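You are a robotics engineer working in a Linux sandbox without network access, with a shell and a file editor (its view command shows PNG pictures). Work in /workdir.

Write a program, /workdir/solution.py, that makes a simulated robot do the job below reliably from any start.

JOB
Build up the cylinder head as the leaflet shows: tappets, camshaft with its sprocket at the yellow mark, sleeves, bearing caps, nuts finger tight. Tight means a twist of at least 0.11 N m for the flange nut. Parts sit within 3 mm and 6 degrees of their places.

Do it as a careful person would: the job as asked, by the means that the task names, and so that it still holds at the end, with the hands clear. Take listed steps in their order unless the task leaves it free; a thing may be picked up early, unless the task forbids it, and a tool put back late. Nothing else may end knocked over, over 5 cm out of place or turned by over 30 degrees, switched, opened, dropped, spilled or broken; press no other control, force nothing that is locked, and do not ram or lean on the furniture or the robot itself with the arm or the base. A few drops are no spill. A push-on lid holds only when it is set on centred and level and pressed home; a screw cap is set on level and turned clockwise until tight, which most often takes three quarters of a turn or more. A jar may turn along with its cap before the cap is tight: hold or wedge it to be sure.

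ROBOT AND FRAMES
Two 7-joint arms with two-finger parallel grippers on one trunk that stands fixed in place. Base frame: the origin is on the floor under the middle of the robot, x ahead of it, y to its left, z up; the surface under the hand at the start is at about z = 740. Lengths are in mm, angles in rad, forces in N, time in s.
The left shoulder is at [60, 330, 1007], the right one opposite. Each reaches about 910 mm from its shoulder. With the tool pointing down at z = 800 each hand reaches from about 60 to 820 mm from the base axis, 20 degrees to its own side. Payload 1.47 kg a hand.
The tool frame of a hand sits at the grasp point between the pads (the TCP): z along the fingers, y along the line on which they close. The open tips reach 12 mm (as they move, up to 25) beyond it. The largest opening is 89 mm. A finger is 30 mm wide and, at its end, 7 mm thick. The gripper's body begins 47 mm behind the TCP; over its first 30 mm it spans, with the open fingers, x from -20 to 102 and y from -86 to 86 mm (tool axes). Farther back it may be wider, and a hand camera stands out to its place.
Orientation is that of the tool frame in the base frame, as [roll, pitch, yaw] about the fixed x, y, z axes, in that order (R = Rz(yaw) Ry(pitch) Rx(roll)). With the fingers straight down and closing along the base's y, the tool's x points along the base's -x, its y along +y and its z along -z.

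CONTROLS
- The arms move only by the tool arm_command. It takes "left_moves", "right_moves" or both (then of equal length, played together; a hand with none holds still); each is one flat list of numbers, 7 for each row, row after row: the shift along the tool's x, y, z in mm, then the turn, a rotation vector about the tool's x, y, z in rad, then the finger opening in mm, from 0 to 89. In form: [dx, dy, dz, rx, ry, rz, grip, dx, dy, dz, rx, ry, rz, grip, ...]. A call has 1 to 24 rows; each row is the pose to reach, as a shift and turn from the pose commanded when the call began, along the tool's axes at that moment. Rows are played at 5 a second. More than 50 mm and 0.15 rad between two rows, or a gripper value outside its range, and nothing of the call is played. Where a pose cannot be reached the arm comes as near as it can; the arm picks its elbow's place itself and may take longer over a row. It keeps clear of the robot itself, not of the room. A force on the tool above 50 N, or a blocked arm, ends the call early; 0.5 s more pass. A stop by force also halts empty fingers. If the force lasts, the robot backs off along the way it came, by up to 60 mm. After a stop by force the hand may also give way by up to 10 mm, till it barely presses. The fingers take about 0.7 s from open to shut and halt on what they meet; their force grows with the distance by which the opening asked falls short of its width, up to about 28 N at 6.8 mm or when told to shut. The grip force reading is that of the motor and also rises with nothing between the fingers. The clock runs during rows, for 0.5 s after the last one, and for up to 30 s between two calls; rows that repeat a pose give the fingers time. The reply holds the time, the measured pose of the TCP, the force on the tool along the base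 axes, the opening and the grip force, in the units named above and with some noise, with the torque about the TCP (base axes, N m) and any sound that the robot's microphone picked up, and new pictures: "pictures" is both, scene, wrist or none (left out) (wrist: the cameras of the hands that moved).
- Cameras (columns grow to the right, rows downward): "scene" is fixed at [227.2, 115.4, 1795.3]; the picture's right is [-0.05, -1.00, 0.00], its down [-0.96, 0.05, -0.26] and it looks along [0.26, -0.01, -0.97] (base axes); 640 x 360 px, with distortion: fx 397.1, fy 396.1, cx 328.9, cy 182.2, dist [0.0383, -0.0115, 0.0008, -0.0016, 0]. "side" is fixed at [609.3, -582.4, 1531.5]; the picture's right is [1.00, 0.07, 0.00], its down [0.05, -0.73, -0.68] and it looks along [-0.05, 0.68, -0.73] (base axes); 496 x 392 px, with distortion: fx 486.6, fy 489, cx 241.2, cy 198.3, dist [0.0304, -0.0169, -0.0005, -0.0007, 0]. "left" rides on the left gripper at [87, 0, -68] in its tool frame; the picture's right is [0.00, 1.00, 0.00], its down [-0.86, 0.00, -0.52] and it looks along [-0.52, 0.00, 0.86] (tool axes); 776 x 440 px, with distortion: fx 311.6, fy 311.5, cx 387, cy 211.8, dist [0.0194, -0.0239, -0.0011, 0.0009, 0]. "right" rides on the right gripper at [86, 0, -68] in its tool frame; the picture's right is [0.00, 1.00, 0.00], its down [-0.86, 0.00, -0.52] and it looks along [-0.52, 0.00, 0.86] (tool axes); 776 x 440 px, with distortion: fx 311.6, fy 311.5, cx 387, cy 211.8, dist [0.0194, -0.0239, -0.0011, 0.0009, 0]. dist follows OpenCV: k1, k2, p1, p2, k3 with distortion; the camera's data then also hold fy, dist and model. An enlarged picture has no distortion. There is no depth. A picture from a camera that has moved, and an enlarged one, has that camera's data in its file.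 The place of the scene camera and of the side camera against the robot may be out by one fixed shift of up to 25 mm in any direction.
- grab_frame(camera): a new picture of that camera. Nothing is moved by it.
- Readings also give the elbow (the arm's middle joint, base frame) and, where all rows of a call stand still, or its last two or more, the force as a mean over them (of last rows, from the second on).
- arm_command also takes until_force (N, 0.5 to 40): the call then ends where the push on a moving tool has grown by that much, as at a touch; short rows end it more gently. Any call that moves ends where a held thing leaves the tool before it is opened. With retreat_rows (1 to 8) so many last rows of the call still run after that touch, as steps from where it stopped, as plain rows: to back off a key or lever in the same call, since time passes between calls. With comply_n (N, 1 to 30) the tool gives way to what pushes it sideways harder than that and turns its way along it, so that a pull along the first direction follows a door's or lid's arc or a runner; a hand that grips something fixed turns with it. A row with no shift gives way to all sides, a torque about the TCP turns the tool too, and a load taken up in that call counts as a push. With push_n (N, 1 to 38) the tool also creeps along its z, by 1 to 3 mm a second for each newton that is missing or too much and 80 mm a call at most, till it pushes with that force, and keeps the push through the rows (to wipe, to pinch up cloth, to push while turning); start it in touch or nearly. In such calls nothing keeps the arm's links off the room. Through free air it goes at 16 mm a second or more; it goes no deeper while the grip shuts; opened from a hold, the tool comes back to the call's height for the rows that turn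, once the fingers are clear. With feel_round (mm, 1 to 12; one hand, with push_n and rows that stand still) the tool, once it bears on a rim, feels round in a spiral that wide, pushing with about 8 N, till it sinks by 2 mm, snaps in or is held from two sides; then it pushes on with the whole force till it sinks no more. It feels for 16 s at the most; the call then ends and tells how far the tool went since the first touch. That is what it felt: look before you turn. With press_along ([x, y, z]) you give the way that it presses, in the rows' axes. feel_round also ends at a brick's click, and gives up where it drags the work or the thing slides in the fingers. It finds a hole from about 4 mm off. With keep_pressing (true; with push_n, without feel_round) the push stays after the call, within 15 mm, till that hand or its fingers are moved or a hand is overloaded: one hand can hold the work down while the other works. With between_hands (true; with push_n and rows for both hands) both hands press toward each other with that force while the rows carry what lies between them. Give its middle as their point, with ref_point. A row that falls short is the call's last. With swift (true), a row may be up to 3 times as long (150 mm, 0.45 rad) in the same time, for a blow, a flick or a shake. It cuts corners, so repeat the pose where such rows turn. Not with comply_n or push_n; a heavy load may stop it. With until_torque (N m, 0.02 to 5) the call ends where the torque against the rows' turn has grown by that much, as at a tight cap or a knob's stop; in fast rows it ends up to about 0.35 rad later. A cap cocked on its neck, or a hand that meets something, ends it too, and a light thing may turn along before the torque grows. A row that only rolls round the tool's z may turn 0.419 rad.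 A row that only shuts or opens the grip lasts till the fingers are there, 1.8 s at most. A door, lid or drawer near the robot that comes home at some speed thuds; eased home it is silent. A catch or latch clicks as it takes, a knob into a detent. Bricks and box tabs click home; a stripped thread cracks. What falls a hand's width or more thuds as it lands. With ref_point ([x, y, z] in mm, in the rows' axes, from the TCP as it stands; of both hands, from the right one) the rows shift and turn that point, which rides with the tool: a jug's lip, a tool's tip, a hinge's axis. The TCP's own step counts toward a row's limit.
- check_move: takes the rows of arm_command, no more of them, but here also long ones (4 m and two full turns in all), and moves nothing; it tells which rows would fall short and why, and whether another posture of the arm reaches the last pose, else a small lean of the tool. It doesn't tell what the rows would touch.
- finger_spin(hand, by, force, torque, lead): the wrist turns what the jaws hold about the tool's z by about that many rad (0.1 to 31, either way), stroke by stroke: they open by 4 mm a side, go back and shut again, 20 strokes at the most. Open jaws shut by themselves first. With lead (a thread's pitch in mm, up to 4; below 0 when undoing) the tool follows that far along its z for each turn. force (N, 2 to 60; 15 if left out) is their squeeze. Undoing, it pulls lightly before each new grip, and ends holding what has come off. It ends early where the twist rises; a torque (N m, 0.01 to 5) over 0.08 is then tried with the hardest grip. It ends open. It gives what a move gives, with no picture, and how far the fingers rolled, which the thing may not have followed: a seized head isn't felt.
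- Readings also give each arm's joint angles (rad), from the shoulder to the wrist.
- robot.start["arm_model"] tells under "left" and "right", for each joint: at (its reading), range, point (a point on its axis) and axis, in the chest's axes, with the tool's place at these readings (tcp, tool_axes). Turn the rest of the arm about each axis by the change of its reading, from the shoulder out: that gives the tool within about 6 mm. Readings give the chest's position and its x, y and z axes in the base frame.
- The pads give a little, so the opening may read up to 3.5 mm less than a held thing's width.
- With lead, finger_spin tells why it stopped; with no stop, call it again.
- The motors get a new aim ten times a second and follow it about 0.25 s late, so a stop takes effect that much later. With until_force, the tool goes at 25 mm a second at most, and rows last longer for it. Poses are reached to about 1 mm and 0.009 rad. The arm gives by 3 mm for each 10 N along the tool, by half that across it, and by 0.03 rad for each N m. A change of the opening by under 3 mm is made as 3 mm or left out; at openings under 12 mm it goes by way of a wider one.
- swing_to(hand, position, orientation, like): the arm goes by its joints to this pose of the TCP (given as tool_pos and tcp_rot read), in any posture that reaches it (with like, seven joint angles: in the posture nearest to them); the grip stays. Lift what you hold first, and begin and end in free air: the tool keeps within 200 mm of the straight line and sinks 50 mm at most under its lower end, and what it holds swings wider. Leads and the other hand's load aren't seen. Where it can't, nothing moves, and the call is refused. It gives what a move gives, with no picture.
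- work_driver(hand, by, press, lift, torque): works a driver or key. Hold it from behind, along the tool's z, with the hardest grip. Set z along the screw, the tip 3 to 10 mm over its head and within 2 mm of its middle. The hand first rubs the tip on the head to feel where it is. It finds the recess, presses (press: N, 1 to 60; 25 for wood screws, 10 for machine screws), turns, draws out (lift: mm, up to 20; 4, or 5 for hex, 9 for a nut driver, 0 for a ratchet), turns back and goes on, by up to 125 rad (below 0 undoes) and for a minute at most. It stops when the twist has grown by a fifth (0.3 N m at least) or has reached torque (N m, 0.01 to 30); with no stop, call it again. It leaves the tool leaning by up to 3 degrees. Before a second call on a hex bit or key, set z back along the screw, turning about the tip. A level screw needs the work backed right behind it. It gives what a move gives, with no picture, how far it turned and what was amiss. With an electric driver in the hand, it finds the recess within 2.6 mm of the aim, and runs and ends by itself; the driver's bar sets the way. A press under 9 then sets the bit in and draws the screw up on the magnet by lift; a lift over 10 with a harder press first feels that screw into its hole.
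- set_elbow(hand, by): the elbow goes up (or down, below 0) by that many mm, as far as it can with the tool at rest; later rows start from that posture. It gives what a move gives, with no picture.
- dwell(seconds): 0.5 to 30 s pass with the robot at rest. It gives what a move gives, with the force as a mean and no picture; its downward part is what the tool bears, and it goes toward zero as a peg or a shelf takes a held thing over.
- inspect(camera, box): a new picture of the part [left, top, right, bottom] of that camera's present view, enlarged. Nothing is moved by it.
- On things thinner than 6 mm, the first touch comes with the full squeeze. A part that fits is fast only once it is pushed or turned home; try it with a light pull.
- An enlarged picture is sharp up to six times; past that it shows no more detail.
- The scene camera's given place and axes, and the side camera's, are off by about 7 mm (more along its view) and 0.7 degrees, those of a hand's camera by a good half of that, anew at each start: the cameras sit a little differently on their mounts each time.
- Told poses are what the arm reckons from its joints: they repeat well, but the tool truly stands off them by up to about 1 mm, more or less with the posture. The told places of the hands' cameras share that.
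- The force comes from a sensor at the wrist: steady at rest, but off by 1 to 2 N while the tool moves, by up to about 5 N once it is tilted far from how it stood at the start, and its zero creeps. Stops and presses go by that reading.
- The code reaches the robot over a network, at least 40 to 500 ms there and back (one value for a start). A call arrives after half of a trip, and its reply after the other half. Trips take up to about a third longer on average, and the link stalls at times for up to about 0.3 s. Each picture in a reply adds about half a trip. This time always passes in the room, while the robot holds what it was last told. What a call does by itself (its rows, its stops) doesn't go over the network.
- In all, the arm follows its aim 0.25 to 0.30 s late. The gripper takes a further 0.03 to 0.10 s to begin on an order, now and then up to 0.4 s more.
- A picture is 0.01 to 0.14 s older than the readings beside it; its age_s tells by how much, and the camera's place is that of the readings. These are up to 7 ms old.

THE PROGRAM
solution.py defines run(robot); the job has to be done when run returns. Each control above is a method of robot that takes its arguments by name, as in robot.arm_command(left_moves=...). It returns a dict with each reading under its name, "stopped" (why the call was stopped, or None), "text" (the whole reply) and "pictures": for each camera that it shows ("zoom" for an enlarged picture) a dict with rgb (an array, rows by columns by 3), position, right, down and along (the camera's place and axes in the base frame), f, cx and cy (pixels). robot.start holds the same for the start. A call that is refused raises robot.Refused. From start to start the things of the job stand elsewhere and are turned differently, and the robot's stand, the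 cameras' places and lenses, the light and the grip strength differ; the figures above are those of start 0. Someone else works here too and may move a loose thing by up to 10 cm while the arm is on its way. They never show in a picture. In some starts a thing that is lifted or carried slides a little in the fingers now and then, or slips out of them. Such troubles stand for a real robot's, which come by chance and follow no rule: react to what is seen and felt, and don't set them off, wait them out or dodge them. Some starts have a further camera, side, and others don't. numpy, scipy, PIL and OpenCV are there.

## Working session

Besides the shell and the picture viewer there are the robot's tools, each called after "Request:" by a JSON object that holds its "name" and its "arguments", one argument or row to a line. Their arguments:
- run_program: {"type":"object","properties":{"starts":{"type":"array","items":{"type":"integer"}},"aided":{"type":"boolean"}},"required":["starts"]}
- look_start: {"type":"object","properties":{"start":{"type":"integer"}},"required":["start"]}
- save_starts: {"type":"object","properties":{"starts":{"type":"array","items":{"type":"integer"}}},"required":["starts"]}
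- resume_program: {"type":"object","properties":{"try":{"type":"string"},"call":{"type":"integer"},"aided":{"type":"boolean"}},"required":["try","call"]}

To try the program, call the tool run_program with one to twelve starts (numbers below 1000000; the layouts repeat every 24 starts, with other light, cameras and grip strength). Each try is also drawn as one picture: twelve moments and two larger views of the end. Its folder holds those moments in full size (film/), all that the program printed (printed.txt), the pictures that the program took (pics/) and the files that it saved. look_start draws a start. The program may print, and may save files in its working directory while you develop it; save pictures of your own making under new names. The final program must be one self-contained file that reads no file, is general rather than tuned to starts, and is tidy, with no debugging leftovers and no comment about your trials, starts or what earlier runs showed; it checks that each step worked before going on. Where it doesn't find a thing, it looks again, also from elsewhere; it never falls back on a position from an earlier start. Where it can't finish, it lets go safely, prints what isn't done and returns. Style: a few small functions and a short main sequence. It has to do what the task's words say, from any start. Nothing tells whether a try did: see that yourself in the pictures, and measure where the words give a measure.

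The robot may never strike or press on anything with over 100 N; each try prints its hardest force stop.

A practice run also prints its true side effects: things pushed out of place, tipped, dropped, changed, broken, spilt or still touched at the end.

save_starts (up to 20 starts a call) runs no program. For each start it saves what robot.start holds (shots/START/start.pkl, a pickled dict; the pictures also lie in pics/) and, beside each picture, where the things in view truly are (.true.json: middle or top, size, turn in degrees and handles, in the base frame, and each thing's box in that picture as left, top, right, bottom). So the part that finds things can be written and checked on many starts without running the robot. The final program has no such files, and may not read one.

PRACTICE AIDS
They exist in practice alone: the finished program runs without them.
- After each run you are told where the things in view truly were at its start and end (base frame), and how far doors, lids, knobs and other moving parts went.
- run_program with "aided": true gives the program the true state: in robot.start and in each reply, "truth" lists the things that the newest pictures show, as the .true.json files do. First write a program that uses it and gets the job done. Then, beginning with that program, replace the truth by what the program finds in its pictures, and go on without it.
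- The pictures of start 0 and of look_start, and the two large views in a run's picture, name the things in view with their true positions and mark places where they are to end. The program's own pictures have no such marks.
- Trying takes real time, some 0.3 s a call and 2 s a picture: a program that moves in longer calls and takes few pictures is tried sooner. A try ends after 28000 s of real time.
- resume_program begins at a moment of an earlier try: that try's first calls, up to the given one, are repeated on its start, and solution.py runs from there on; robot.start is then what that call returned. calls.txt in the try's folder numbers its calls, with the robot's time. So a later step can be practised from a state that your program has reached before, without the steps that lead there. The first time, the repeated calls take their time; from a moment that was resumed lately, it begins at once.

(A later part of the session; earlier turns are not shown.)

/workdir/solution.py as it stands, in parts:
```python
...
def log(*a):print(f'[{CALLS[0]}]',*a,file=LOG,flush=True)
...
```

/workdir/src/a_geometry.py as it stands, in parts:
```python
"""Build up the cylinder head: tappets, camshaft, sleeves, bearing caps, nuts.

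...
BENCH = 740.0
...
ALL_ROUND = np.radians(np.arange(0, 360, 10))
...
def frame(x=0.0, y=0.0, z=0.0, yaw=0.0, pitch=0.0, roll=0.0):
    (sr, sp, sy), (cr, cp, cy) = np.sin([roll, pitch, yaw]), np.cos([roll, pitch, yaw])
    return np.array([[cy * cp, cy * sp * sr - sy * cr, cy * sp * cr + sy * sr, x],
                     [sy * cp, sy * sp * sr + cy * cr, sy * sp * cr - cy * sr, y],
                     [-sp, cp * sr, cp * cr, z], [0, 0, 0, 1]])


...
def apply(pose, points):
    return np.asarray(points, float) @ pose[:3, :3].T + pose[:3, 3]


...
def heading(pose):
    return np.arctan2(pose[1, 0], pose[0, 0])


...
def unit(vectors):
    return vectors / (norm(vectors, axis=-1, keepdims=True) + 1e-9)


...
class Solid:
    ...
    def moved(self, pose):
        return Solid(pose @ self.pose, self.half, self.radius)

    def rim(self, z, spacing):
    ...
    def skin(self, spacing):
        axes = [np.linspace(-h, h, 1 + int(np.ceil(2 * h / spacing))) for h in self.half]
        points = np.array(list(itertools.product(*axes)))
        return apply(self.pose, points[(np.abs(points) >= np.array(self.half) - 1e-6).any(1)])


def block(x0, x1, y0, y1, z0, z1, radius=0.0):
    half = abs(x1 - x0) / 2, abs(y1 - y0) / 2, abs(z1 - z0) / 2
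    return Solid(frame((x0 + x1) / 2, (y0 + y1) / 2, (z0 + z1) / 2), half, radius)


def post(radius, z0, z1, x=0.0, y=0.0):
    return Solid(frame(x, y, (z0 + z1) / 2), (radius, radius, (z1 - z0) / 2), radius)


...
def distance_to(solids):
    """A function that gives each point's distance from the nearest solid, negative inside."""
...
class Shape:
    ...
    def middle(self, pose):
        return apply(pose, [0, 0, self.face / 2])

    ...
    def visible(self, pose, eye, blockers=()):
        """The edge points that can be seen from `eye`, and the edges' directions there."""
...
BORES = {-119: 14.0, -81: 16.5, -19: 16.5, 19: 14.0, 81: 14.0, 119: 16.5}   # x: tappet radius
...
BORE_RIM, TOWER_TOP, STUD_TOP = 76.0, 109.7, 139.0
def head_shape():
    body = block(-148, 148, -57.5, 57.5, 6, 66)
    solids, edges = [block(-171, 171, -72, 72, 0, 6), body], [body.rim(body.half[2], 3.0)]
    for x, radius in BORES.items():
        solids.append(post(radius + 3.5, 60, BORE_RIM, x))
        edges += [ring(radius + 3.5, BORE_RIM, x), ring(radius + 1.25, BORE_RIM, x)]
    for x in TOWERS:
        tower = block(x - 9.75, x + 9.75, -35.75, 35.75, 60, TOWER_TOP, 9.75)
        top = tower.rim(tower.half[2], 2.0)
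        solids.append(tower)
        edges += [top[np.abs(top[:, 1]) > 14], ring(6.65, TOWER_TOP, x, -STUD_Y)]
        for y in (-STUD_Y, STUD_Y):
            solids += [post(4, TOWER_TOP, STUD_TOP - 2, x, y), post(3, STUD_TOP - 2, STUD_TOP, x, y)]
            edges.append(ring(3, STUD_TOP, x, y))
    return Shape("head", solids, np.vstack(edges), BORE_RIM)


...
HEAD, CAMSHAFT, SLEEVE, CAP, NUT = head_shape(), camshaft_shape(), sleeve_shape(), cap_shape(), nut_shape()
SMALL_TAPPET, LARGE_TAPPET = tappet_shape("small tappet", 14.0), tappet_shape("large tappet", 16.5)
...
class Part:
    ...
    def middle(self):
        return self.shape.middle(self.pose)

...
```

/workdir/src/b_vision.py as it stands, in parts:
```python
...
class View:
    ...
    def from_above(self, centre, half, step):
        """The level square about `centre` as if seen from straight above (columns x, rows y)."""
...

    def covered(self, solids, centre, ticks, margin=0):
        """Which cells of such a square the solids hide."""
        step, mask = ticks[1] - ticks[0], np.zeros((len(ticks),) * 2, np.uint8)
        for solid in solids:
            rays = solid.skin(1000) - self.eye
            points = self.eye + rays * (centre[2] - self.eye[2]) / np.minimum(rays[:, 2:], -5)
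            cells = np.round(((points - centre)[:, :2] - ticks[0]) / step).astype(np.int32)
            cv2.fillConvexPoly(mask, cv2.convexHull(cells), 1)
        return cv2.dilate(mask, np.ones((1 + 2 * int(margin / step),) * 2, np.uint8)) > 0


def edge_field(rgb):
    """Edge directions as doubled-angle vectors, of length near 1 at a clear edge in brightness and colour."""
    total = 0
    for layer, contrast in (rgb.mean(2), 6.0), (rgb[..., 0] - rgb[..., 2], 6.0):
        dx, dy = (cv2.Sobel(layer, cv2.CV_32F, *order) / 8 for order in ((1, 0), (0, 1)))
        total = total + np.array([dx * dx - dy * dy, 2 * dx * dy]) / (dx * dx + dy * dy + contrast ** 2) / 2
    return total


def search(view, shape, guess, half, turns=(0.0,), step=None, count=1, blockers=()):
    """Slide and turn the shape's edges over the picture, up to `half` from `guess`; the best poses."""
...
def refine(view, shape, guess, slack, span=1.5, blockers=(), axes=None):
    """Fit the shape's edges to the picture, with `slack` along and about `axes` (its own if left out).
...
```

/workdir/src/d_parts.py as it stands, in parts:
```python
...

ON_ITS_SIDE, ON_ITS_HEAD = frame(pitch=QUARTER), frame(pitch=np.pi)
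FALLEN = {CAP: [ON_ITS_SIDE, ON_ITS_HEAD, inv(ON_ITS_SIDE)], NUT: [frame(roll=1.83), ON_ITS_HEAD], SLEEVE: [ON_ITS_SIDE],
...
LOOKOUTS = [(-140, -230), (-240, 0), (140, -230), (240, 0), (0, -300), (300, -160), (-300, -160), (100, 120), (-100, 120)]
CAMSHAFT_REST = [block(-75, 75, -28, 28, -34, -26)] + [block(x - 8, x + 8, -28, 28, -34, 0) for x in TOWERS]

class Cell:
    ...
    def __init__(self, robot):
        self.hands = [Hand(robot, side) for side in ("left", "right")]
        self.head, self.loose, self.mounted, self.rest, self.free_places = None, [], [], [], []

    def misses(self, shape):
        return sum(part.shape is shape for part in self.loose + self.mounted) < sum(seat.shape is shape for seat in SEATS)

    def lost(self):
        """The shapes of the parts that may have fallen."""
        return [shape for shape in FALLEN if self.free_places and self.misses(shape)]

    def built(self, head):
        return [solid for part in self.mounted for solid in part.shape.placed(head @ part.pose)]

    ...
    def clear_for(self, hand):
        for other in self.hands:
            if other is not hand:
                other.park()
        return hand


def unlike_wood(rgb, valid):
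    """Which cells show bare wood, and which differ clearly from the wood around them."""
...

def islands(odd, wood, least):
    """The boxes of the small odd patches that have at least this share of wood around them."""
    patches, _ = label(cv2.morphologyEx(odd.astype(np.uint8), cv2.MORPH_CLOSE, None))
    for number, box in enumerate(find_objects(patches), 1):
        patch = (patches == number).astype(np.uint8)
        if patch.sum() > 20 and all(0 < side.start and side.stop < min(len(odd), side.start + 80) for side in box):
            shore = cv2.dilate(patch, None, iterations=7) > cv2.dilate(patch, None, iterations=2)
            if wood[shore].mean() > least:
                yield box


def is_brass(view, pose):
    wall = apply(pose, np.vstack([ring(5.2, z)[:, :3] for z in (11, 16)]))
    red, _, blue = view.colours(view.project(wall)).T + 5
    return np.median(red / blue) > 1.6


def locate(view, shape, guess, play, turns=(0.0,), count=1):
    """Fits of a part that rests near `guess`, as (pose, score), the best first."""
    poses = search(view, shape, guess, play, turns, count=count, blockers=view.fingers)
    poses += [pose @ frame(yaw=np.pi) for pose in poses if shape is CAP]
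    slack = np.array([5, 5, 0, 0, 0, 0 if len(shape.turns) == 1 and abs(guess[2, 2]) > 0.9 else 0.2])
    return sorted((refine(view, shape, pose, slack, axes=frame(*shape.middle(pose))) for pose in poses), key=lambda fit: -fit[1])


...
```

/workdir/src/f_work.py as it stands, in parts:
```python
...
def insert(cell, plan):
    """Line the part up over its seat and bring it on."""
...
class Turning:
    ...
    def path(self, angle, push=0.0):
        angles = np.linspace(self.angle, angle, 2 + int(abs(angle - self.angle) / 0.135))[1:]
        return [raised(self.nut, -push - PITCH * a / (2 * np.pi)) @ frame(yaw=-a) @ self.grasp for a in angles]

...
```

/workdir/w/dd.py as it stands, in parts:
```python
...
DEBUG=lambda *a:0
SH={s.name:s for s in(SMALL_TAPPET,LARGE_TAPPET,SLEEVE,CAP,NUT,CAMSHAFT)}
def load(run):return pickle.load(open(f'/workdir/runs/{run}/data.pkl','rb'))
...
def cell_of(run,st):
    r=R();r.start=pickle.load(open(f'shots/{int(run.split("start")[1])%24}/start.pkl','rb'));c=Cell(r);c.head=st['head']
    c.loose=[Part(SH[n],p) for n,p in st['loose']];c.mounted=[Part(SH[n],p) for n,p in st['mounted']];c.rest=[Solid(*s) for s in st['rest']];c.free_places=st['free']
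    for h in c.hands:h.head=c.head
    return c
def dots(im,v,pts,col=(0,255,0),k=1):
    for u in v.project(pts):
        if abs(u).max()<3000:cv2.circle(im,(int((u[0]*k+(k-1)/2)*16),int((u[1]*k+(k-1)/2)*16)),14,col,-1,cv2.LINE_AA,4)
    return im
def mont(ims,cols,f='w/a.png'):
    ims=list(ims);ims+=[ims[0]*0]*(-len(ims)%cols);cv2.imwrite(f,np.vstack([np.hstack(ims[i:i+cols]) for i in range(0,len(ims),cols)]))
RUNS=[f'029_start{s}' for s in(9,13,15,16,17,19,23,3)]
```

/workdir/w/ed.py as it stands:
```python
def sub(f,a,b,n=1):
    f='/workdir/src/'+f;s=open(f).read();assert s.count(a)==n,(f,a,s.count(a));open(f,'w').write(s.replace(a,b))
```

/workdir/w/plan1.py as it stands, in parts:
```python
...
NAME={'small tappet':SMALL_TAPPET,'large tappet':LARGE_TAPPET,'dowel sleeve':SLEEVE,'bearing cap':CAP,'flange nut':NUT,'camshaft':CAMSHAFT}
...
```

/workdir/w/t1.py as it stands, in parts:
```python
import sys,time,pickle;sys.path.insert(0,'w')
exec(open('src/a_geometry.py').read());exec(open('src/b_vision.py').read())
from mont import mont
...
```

View /workdir/w/a.png

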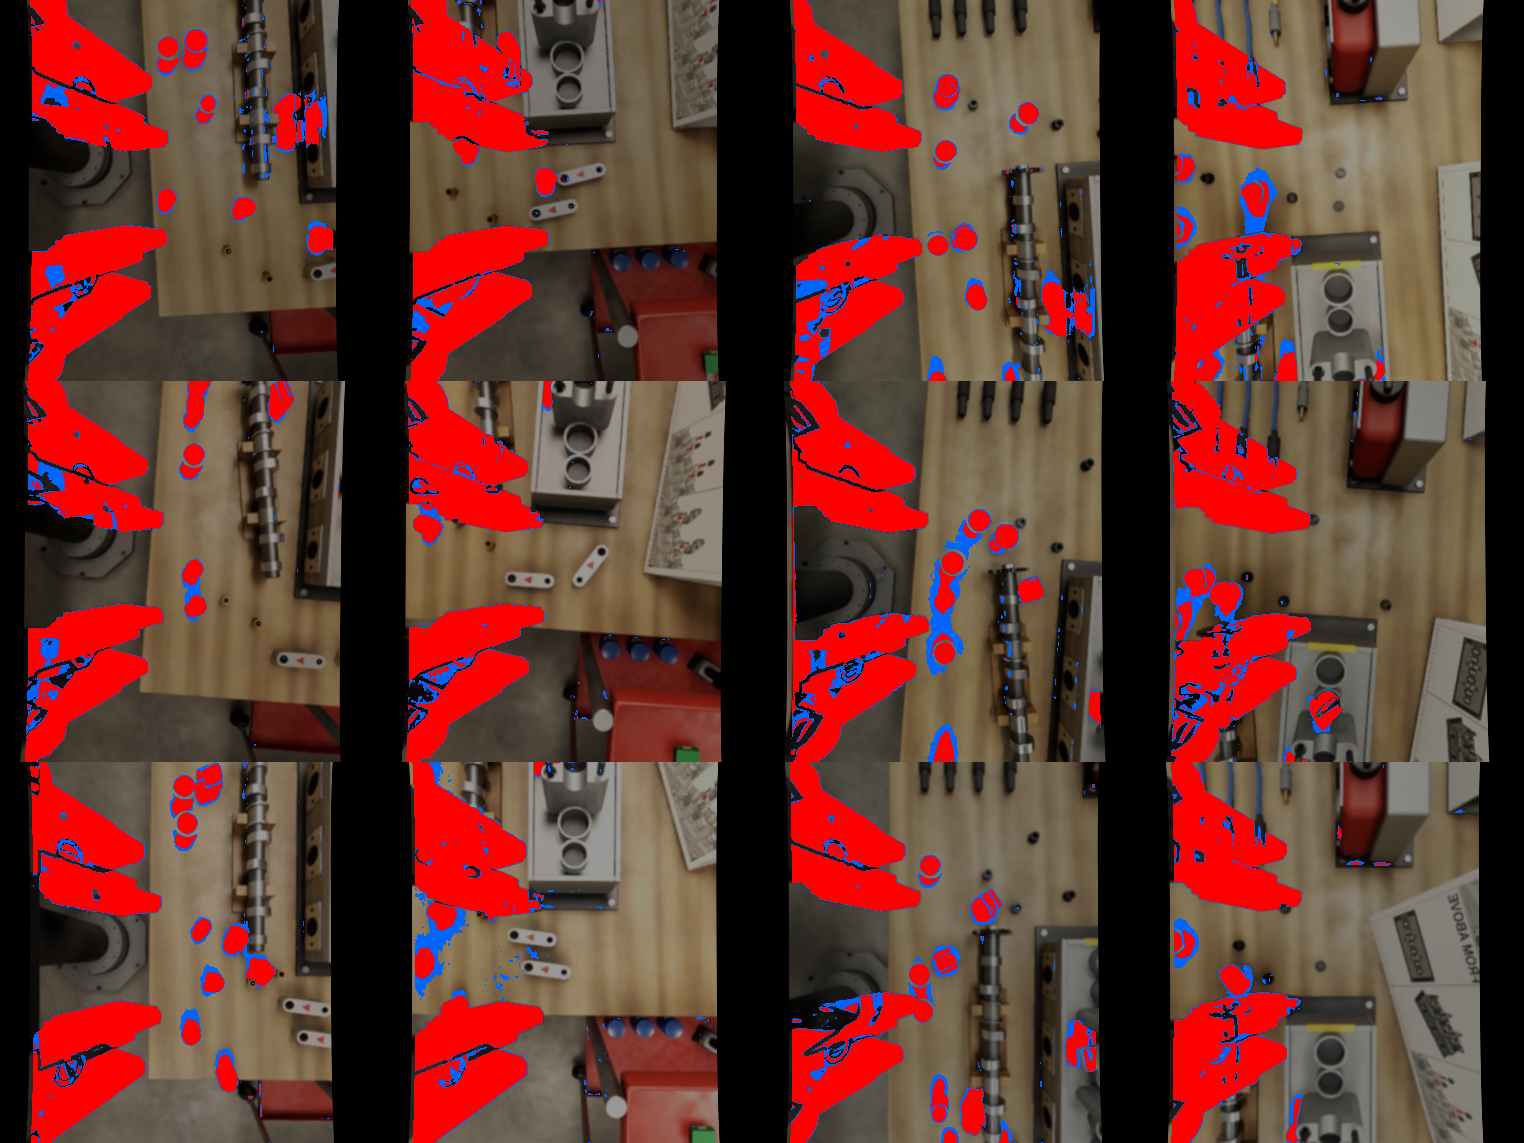

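```bash
cd /workdir && mkdir -p bak && cp -r src bak/src_028 && python3 - <<'E'
import sys;sys.path.insert(0,'w')
from ed import sub
sub('a_geometry.py','''    body = block(-148, 148, -57.5, 57.5, 6, 66)
    solids, edges = [block(-171, 171, -72, 72, 0, 6), body], [body.rim(body.half[2], 3.0)]
    for x, radius in BORES.items():
        solids.append(post(radius + 3.5, 60, BORE_RIM, x))''','''    solids = [block(-171, 171, -72, 72, 0, 6), block(-148, 148, -57.5, 57.5, 6, 58)]
    edges = [block(-148, 148, -57.5, 57.5, 58, 66).rim(4, 3.0)]
    for side in (-1, 1):
        solids += [block(-148, 148, 51.5 * side, 57.5 * side, 50, 66), block(142 * side, 148 * side, -57.5, 57.5, 50, 66)]
    for x, radius in BORES.items():
        solids.append(post(radius + 3.5, 50, BORE_RIM, x))''')
sub('a_geometry.py',"-35.75, 35.75, 60, TOWER_TOP, 9.75)","-35.75, 35.75, 50, TOWER_TOP, 9.75)")
s=open('src/d_parts.py').read()
a=s.index('ON_ITS_SIDE, ON_ITS_HEAD =');b=s.index('CAMSHAFT_REST =')
s=s[:a]+'''SMALL_PARTS = [SMALL_TAPPET, LARGE_TAPPET, SLEEVE, CAP, NUT]
TILTS = [frame(pitch=tilt) for tilt in np.radians(range(0, 181, 30))] + [frame(roll=1.83)]   # how a fallen part may lie
LOOKOUTS = [(-140, -230), (-240, 0), (0, -70), (140, -230), (240, 0)]   # in the head's frame
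FARTHER_LOOKOUTS = [(300, -160), (100, 120), (0, -300), (-300, -160), (-100, 120)]
'''+s[b:]
s=s.replace('''        self.head, self.loose, self.mounted, self.rest, self.free_places = None, [], [], [], []
''','''        self.head, self.loose, self.mounted, self.rest = None, [], [], []
        self.found, self.views = [], {}   # the parts as first seen on the bench, and a picture from each lookout
''')
a=s.index('    def lost(self):');b=s.index('    def built(')
s=s[:a]+s[b:]
a=s.index('def locate(');
s=s[:a]+'''def locate(view, shape, guess, play, turns=(0.0,), count=1, blockers=()):
    """Fits of a part that rests near `guess`, as (pose, score), the best first."""
    poses = search(view, shape, guess, play, turns, count=count, blockers=view.fingers)
    poses += [pose @ frame(yaw=np.pi) for pose in poses if shape is CAP]
    slack = np.array([5, 5, 0, 0, 0, 0 if len(shape.turns) == 1 and abs(guess[2, 2]) > 0.9 else 0.2])
    fits = [refine(view, shape, pose, slack, blockers=blockers, axes=frame(*shape.middle(pose))) for pose in poses]
    return sorted(fits, key=lambda fit: -fit[1])


def identify(hand, cell, point, size):
    """Enlarge a spot on the bench and note the parts that stand there."""
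    view, fits = hand.look(point, 2 * size + 70), []
    for shape in (shape for shape in SMALL_PARTS if shape is not CAP or size > 50):
        for pose, score in locate(view, shape, frame(*point[:2], BENCH), size / 2 + 8, shape.turns, 2):
            if score > 0.5 and (shape not in (NUT, SLEEVE) or is_brass(view, pose) == (shape is SLEEVE)):
                fits.append((score ** 2 * len(shape.visible(pose, view.eye)[0]), Part(shape, pose)))
    for _, part in sorted(fits, key=lambda fit: -fit[0]):
        if distance_to(cell.solids())(part.middle[None])[0] > 5:
            cell.loose.append(part)
            cell.found.append(part)


class Overhead:
    """A picture redrawn as a map of the bench around a point, with the cells that show wood and those that do not."""

    def __init__(self, view, around, half):
        self.view, self.half, self.centre = view, half, np.r_[around[:2], BENCH + 10]
        self.rgb, self.valid, self.ticks = view.from_above(self.centre, half, 1.5)
        self.valid &= ~self.covered(view.fingers, 4)
        self.wood, self.odd = unlike_wood(self.rgb, self.valid)

    def covered(self, solids, margin=0):
        """Which cells the solids hide."""
        eye, mask = self.view.eye, np.zeros(self.rgb.shape[:2], np.uint8)
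        for solid in solids:
            rays = solid.skin(1000) - eye
            points = eye + rays * (self.centre[2] - eye[2]) / np.minimum(rays[:, 2:], -5)
            cells = np.round(((points - self.centre)[:, :2] - self.ticks[0]) / 1.5).astype(np.int32)
            cv2.fillConvexPoly(mask, cv2.convexHull(cells), 1)
        return cv2.dilate(mask, np.ones((1 + 2 * int(margin / 1.5),) * 2, np.uint8)) > 0

    def shows_gone(self, part):
        place = self.covered(part.solids)
        return (place.sum() > 50 and norm(part.middle - self.centre) < self.half - 40
                and self.valid[place].mean() > 0.9 and self.odd[place].mean() < 0.1)

    def differs_from(self, earlier):
        """Which cells have another brightness or colour than in an earlier picture from the same place."""
        rgb, valid, _ = earlier.from_above(self.centre, self.half, 1.5)
        new, old = (np.log(image + 20) @ np.float32([[0.3, 1.5], [0.4, 0], [0.3, -1.5]]) for image in (self.rgb, rgb))
        old += np.median((new - old)[self.wood & valid], axis=0)
        return valid & (np.maximum(new - cv2.dilate(old, None), cv2.erode(old, None) - new).max(2) > 0.25)


def take_stock(hand, cell, overhead):
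    """Forget the parts that have gone from this map, and add those that stand alone on the bare bench."""
    cell.loose = [part for part in cell.loose if not overhead.shows_gone(part)]
    known, ticks = overhead.covered(cell.solids(), 6), overhead.ticks
    for rows, columns in islands(overhead.odd & ~known, overhead.wood & ~known):
        size = max(np.ptp(ticks[rows]), np.ptp(ticks[columns]))
        identify(hand, cell, overhead.centre + [ticks[columns].mean(), ticks[rows].mean(), 0], size)


def find_camshaft(hand, cell, view):
    guess = frame(*view.eye[:2], BENCH + 34, heading(cell.head))
    for pose in search(view, CAMSHAFT, guess, 220, CAMSHAFT.turns, 2.0, 2, view.fingers):
        near = hand.look(pose[:3, 3], 380)
        for pose, score in locate(near, CAMSHAFT, pose, 25, np.radians([-2, -1, 0, 1, 2])):
            if score > 0.4:
                cell.loose.append(Part(CAMSHAFT, pose))
                cell.rest = [solid.moved(pose) for solid in CAMSHAFT_REST]
                return


def look_down(cell, lookout):
    hand = cell.clear_for(cell.hands[int(lookout[0] > 0)])
    hand.grip = 15.0
    hand.travel(hand.camera_over(apply(cell.head, [*lookout, 0]), 340))
    view = hand.look()
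    return hand, Overhead(view, view.eye, 300)


def survey(cell, lookouts=LOOKOUTS):
    """Note the parts that stand on the bench, and keep the pictures to compare with."""
    for lookout in lookouts:
        hand, overhead = look_down(cell, lookout)
        cell.views[lookout] = overhead.view
        if cell.misses(CAMSHAFT):
            find_camshaft(hand, cell, overhead.view)
        take_stock(hand, cell, overhead)


# ---------------------------------------------------------------- finding a part that has fallen or been moved

def new_spots(cell, overhead, earlier, shape):
    """The points where something of about this size has appeared, the clearest first."""
    changed = overhead.differs_from(earlier) | overhead.covered([solid for part in cell.found for solid in part.solids])
    new = changed & overhead.odd & ~overhead.covered(cell.built(cell.head) + [s for part in cell.loose for s in part.solids], 2)
    share = cv2.GaussianBlur(new.astype(np.float32), (0, 0), shape.face / 4)
    rows, columns = np.nonzero((share == maximum_filter(share, 25)) & (share > 0.35))
    solid, eye = distance_to(cell.solids()), overhead.view.eye
    for k in np.argsort(-share[rows, columns])[:4]:
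        ray = np.linspace(eye, overhead.centre + [overhead.ticks[columns[k]], overhead.ticks[rows[k]], 0], 120)
        hits = np.flatnonzero(solid(ray) < 0)
        yield ray[hits[0] - 4 if len(hits) else -1]


def fit_in_both(views, shape, pose, blockers):
    """Move a pose from the first picture along its line of sight until it suits the second too; the pose and its score."""
    sight = unit(shape.middle(pose) - views[0].eye)

    def fit(view, start, slack, span):
        axes = frame(*shape.middle(start), np.arctan2(sight[1], sight[0]), np.arccos(sight[2]))
        return refine(view, shape, start, np.array(slack), span, blockers, axes)

    pose, _ = max((fit(views[1], frame(*sight * by) @ pose, [0.5, 0.5, 4, 0.1, 0.1, 0.03], 2.0) for by in range(-30, 31, 5)),
                  key=lambda result: result[1])
    first = fit(views[0], pose, [2, 2, 0.1, 0.1, 0.1, 0.1], 1.5)
    second = fit(views[1], first[0], [0.5, 0.5, 3, 0.02, 0.02, 0.01], 1.0)
    return second[0], (first[1] + second[1]) / 2


def examine(hand, cell, shape, point):
    """See a spot from two sides, and note the part if it lies there in any way."""
    views, fits = [], []
    blockers = [solid for solid in cell.solids() if distance_to([solid])(point[None])[0] < 80]
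    for side in (-60, 60):
        hand.travel(hand.camera_over(np.r_[point[:2], BENCH] + side * cell.head[:3, 0], 300))
        views.append(hand.look(point, 130))
    for tilt, pair in itertools.product(TILTS, (views, views[::-1])):
        turns = shape.turns if abs(tilt[2, 2]) > 0.9 else ALL_ROUND
        for pose, _ in locate(pair[0], shape, frame(*point - shape.middle(tilt)) @ tilt, 22, turns):
            pose, score = fit_in_both(pair, shape, pose, blockers)
            DEBUG("    ident", shape.name, shape.middle(pose).round(), pose[:3, 2].round(1), "%.2f" % score) if score > 0.45 else 0
            if score > 0.5 and distance_to(cell.solids())(shape.middle(pose)[None])[0] > 2:
                fits.append(((score - 0.4) * sum(len(shape.visible(pose, view.eye, blockers)[0]) for view in views), pose))
    if fits:
        cell.loose.append(Part(shape, max(fits, key=lambda fit: fit[0])[1]))


def search_for(cell, shape):
    """Look for a missing part wherever the bench or the head has changed, then from farther out."""
    for lookout in LOOKOUTS:
        if cell.misses(shape):
            hand, overhead = look_down(cell, lookout)
            cell.loose = [part for part in cell.loose if not overhead.shows_gone(part)]
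            for point in new_spots(cell, overhead, cell.views[lookout], shape):
                if cell.misses(shape):
                    examine(hand, cell, shape, point)
    for lookout in FARTHER_LOOKOUTS:
        if cell.misses(shape):
            survey(cell, [lookout])
'''
s=s.replace('def islands(odd, wood, least):\n    """The boxes of the small odd patches that have at least this share of wood around them."""','def islands(odd, wood):\n    """The boxes of the small odd patches that have mostly wood around them."""').replace('> least:','> 0.62:')
open('src/d_parts.py','w').write(s)
s=open('src/b_vision.py').read()
a=s.index('\n    def covered(');b=s.index('\n\ndef edge_field')
open('src/b_vision.py','w').write(s[:a]+s[b:])
E
cat > w/d3.py <<'E'
exec(open('w/dd.py').read())
V=len(sys.argv)>1 and sys.argv[1]=='v'
if V:DEBUG=print
class H:
    def travel(s,*a):pass
    def camera_over(s,*a):pass
    def look(s,*a):return s.v.pop(0)
ims=[];OUT=[]
for r in [a for a in sys.argv[1:] if a!='v'] or RUNS:
    D=load(r);ref={d['n']:d for d in D if d['kind'] in('ref','mid')};now=[d for d in D if d['kind']=='now']
    end=next((i for i,d in enumerate(D) if d['kind']=='cam'),len(D));close=[d for d in D[:end] if d['kind']=='close']
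    c=cell_of(r,now[0]['state']);c.found=[Part(SH[n],p) for n,p in ref[0]['state']['loose'] if n!='camshaft']
    spots={}
    for sh in {NAME[d['target']['name']] for d in close}:
        spots[sh]=[(d['n'],p) for d in now for p in new_spots(c,Overhead(view(d),view(d).eye,300),view(ref[d['n']]),sh)]
    T=np.array([d['target']['centre'] for d in close])
    print(r,'false spots',[(sh.name[:3],n,*apply(inv(c.head),p).astype(int).tolist()) for sh in spots for n,p in spots[sh] if norm(T-p,axis=1).min()>35])
    for a,b in zip(close[::2],close[1::2]):
        t=a['target'];sh=NAME[t['name']];tc=np.array(t['centre']);mine=[(n,p) for n,p in spots[sh] if norm(p-tc)<35]
        p=mine[0][1] if mine else tc+[3,3,-8];h=H();vs=[view(a),view(b)];h.v=list(vs);n=len(c.loose);t0=time.time()
        examine(h,c,sh,p);q=c.loose.pop() if len(c.loose)>n else None
        print(' ',len(ims)//2,sh.name,apply(inv(c.head),tc).round(),t['tilt'],'spots',[(n,int(norm(p-tc))) for n,p in mine],'->',q and (q.middle-tc,np.degrees(np.arccos(q.pose[2,2])).round()),'t%.0f'%(time.time()-t0),flush=True)
        OUT.append((r,now[0]['state'],sh.name,q and q.pose,t))
        for v in vs:
            im=v.raw[:,:,::-1].copy()
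            if q:dots(im,v,sh.visible(q.pose,v.eye)[0])
            ims.append(cv2.putText(cv2.resize(im[50:390,218:558],(190,190),interpolation=cv2.INTER_AREA),str(len(ims)//2),(3,14),0,.5,(0,0,255)))
mont(ims,8);pickle.dump(OUT,open('w/fallen.pkl','wb'))
E
time python3 w/d3.py
```

```text
029_start9 false spots [('lar', 3, 95, -45, 67), ('lar', 3, 40, -93, 10), ('lar', 3, 477, -238, 10), ('sma', 3, 95, -45, 67), ('sma', 3, 40, -93, 10), ('sma', 3, 477, -238, 10)]
  0 small tappet [  57. -217.   14.] 90 spots [(0, 8), (1, 16), (2, 7)] -> (array([-0.1,  0.7, -0.3]), np.float64(90.0)) t10
  1 large tappet [  20. -255.   17.] 90 spots [(0, 7), (2, 8)] -> (array([-0.5,  0.7,  0.9]), np.float64(88.0)) t10
  2 small tappet [ -73. -158.   14.] 180 spots [(0, 5), (1, 5), (2, 6), (3, 7)] -> (array([-0.6, -0.1, -0.5]), np.float64(180.0)) t10
  3 large tappet [-141. -249.   17.] 90 spots [(0, 7), (2, 17)] -> None t8
029_start13 false spots [('lar', 2, -42, -62, 37), ('lar', 3, 70, -108, 9), ('sma', 2, -42, -62, 37), ('sma', 3, 70, -108, 9)]
  4 large tappet [ 292. -226.   14.] 180 spots [(2, 5)] -> None t7
  5 large tappet [  72. -214.   14.] 0 spots [(0, 6), (1, 23), (2, 6)] -> (array([ 0.3,  0.8, -1.1]), np.float64(1.0)) t10
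  6 large tappet [ 9. 33. 75.] 90 spots [(3, 23)] -> (array([ 0.7, -0.1, -0.7]), np.float64(90.0)) t10
  7 small tappet [-24. -84.  14.] 0 spots [(1, 4), (2, 14), (3, 14)] -> (array([-0.1,  1.9,  0.2]), np.float64(1.0)) t10
  8 small tappet [-62. -81.  14.] 90 spots [(0, 4), (0, 32), (1, 14), (2, 25), (3, 24)] -> (array([0.1, 1.8, 9.4]), np.float64(92.0)) t10
  9 small tappet [-221.  -40.   14.] 180 spots [(0, 10), (1, 6)] -> (array([-0.6,  1.4, -0.1]), np.float64(180.0)) t11
029_start15 false spots [('lar', 3, 61, -26, 148), ('lar', 3, 109, -48, 66), ('sma', 3, 61, -26, 148), ('sma', 3, 109, -48, 66)]
  10 large tappet [ 197. -160.   14.] 0 spots [(2, 5), (3, 9)] -> (array([-0.7,  0. , -0.2]), np.float64(1.0)) t11
  11 large tappet [ 123. -117.   17.] 90 spots [(0, 9), (2, 8)] -> (array([-0.2, -0.8, -0.3]), np.float64(90.0)) t11
  12 small tappet [79. -2. 85.] 61 spots [(3, 5)] -> (array([-0.8,  0.1,  0.1]), np.float64(60.0)) t10
  13 small tappet [-14. -34.  72.] 90 spots [(1, 20), (2, 12)] -> (array([ -1.8,  -0.8, -10.4]), np.float64(96.0)) t10
029_start16 false spots [('lar', 1, -64, -108, 32), ('sma', 1, -64, -108, 32)]
  14 small tappet [ 77. -86.  15.] 90 spots [(0, 4), (1, 12), (2, 4), (3, 5)] -> (array([-1. , -1.2,  0.6]), np.float64(92.0)) t11
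  15 large tappet [-22. -88.  15.] 0 spots [(0, 9), (1, 9), (2, 11), (3, 22)] -> (array([-0.5, -0.7, -2.3]), np.float64(1.0)) t10
  16 large tappet [ -16. -224.   18.] 90 spots [(0, 13), (2, 9), (3, 29)] -> (array([-0.8, -0.6, -1.4]), np.float64(89.0)) t10
  17 small tappet [-198. -134.   15.] 90 spots [(0, 4), (1, 4)] -> (array([ 2. ,  0.8, -5.2]), np.float64(96.0)) t10
029_start17 false spots [('lar', 0, 29, -378, 9), ('lar', 1, -443, -115, 9), ('lar', 1, -416, -80, 9), ('lar', 3, 33, -136, 9), ('lar', 3, 392, -109, 9), ('sma', 0, 29, -378, 9), ('sma', 1, -443, -115, 9), ('sma', 1, -416, -80, 9), ('sma', 3, 33, -136, 9), ('sma', 3, 392, -109, 9)]
  18 large tappet [ 125. -108.   14.] 0 spots [(0, 24), (2, 34), (2, 6), (3, 34)] -> None t7
  19 large tappet [  87. -245.   17.] 90 spots [(0, 8)] -> (array([ 0. , -0.6,  0.1]), np.float64(90.0)) t9
  20 large tappet [ 95. -93.  14.] 0 spots [(0, 14), (2, 4), (2, 29), (3, 4)] -> None t8
  21 small tappet [ 13. -33.  72.] 0 spots [(1, 11), (2, 6)] -> (array([0.1, 0.3, 1. ]), np.float64(1.0)) t10
  22 small tappet [ -32. -222.   14.] 90 spots [(0, 4), (1, 12), (2, 6), (3, 11)] -> (array([-0.3, -0.1,  2.5]), np.float64(90.0)) t10
029_start19 false spots [('lar', 0, 44, -321, 10), ('lar', 0, 143, -424, 10), ('lar', 1, -414, -147, 10), ('lar', 1, -489, -247, 10), ('lar', 2, 423, -372, 10), ('lar', 2, -48, -309, 10), ('lar', 3, 539, -193, 10), ('sma', 0, 44, -321, 10), ('sma', 0, 143, -424, 10), ('sma', 1, -414, -147, 10), ('sma', 1, -489, -247, 10), ('sma', 2, 423, -372, 10), ('sma', 2, -48, -309, 10), ('sma', 3, 539, -193, 10)]
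  23 large tappet [ 298. -201.   14.] 0 spots [(2, 5), (3, 9)] -> (array([ 1. ,  0. , -2.1]), np.float64(1.0)) t10
  24 large tappet [ 147. -215.   17.] 90 spots [(0, 13)] -> (array([ 0.7,  0.8, -0.7]), np.float64(90.0)) t10
  25 small tappet [86. -1. 86.] 118 spots [(3, 11)] -> (array([ 0.5,  0.4, -0.7]), np.float64(118.0)) t9
  26 large tappet [  84. -275.   17.] 90 spots [(0, 7)] -> (array([ 0.5,  0.7, -0.3]), np.float64(90.0)) t10
  27 small tappet [-39. -96.  14.] 180 spots [(1, 8), (3, 17)] -> (array([ 0.7,  0.6, -0.3]), np.float64(179.0)) t10
  28 small tappet [-104.  -34.   72.] 90 spots [(1, 4), (2, 13)] -> (array([ 0.4,  0.5, -0.9]), np.float64(90.0)) t10
029_start23 false spots [('lar', 1, -64, -112, 26), ('lar', 3, 59, -119, 10), ('lar', 3, 537, -238, 10), ('sma', 1, -64, -112, 26), ('sma', 3, 59, -119, 10), ('sma', 3, 537, -238, 10)]
  29 large tappet [ 203. -144.   18.] 90 spots [(2, 7), (3, 10)] -> None t9
  30 large tappet [ 118. -205.   18.] 90 spots [(0, 9), (2, 7)] -> None t8
  31 large tappet [ 10. -35.  76.] 90 spots [(1, 9), (1, 15), (2, 24), (3, 34)] -> (array([ 0.8, -0.2, -0.4]), np.float64(90.0)) t9
  32 small tappet [-116. -163.   15.] 90 spots [(0, 4), (2, 6)] -> (array([ 1.1, -0.4, -0.4]), np.float64(89.0)) t10
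  33 small tappet [-165. -123.   15.] 90 spots [(0, 4)] -> (array([ 0.2, -0. , -0.3]), np.float64(91.0)) t10
  34 small tappet [-321. -174.   15.] 180 spots [(0, 4), (1, 8)] -> None t7
029_start3 false spots [('lar', 0, 99, -398, 10), ('lar', 0, 20, -308, 10), ('lar', 1, -524, -225, 10), ('lar', 1, -402, -90, 10), ('lar', 1, -428, -125, 10), ('lar', 2, 319, -326, 10), ('lar', 2, -76, -327, 10), ('lar', 3, 77, -102, 34), ('sma', 0, 99, -398, 10), ('sma', 0, 20, -308, 10), ('sma', 1, -524, -225, 10), ('sma', 1, -402, -90, 10), ('sma', 1, -428, -125, 10), ('sma', 2, 319, -326, 10), ('sma', 2, -76, -327, 10), ('sma', 3, 77, -102, 34)]
  35 large tappet [ 216. -246.   14.] 0 spots [] -> (array([-3.3, -5.6, -3.5]), np.float64(24.0)) t9
  36 large tappet [ 117. -169.   17.] 90 spots [] -> None t10
  37 large tappet [ -29. -200.   14.] 0 spots [(0, 7), (1, 19), (2, 8), (3, 24)] -> (array([ 0.6, -0.8, -2.6]), np.float64(1.0)) t10
  38 small tappet [ -95. -153.   14.] 90 spots [(0, 4), (2, 4)] -> (array([ 0.4, -0.4,  0.5]), np.float64(91.0)) t10
real	6m22.536s
user	7m30.949s
sys	0m1.245s
```

View /workdir/w/a.png

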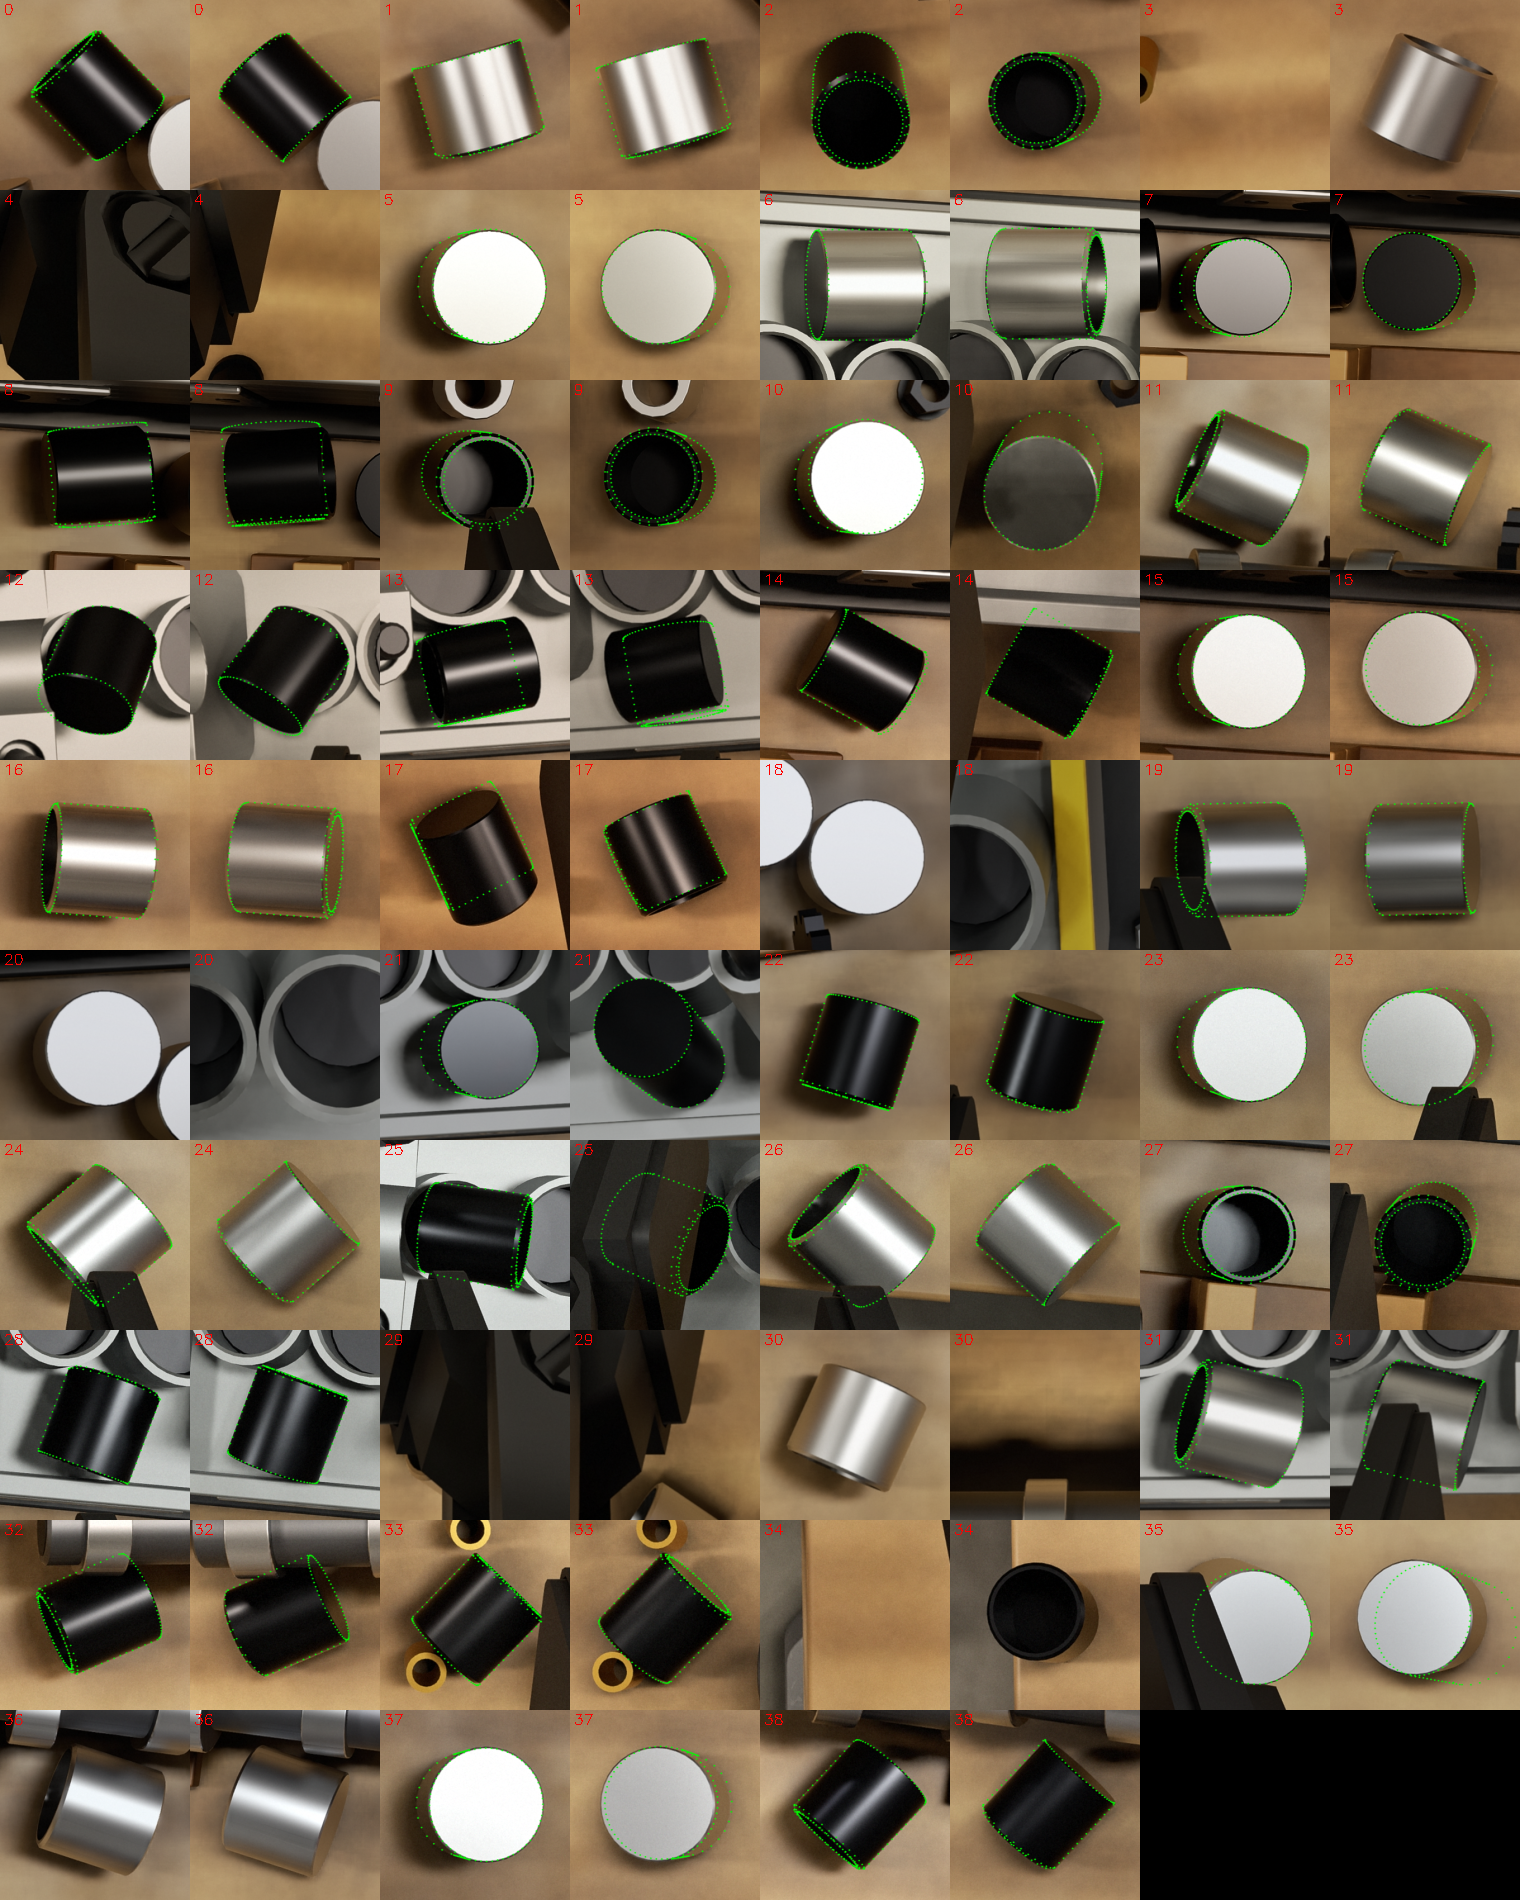

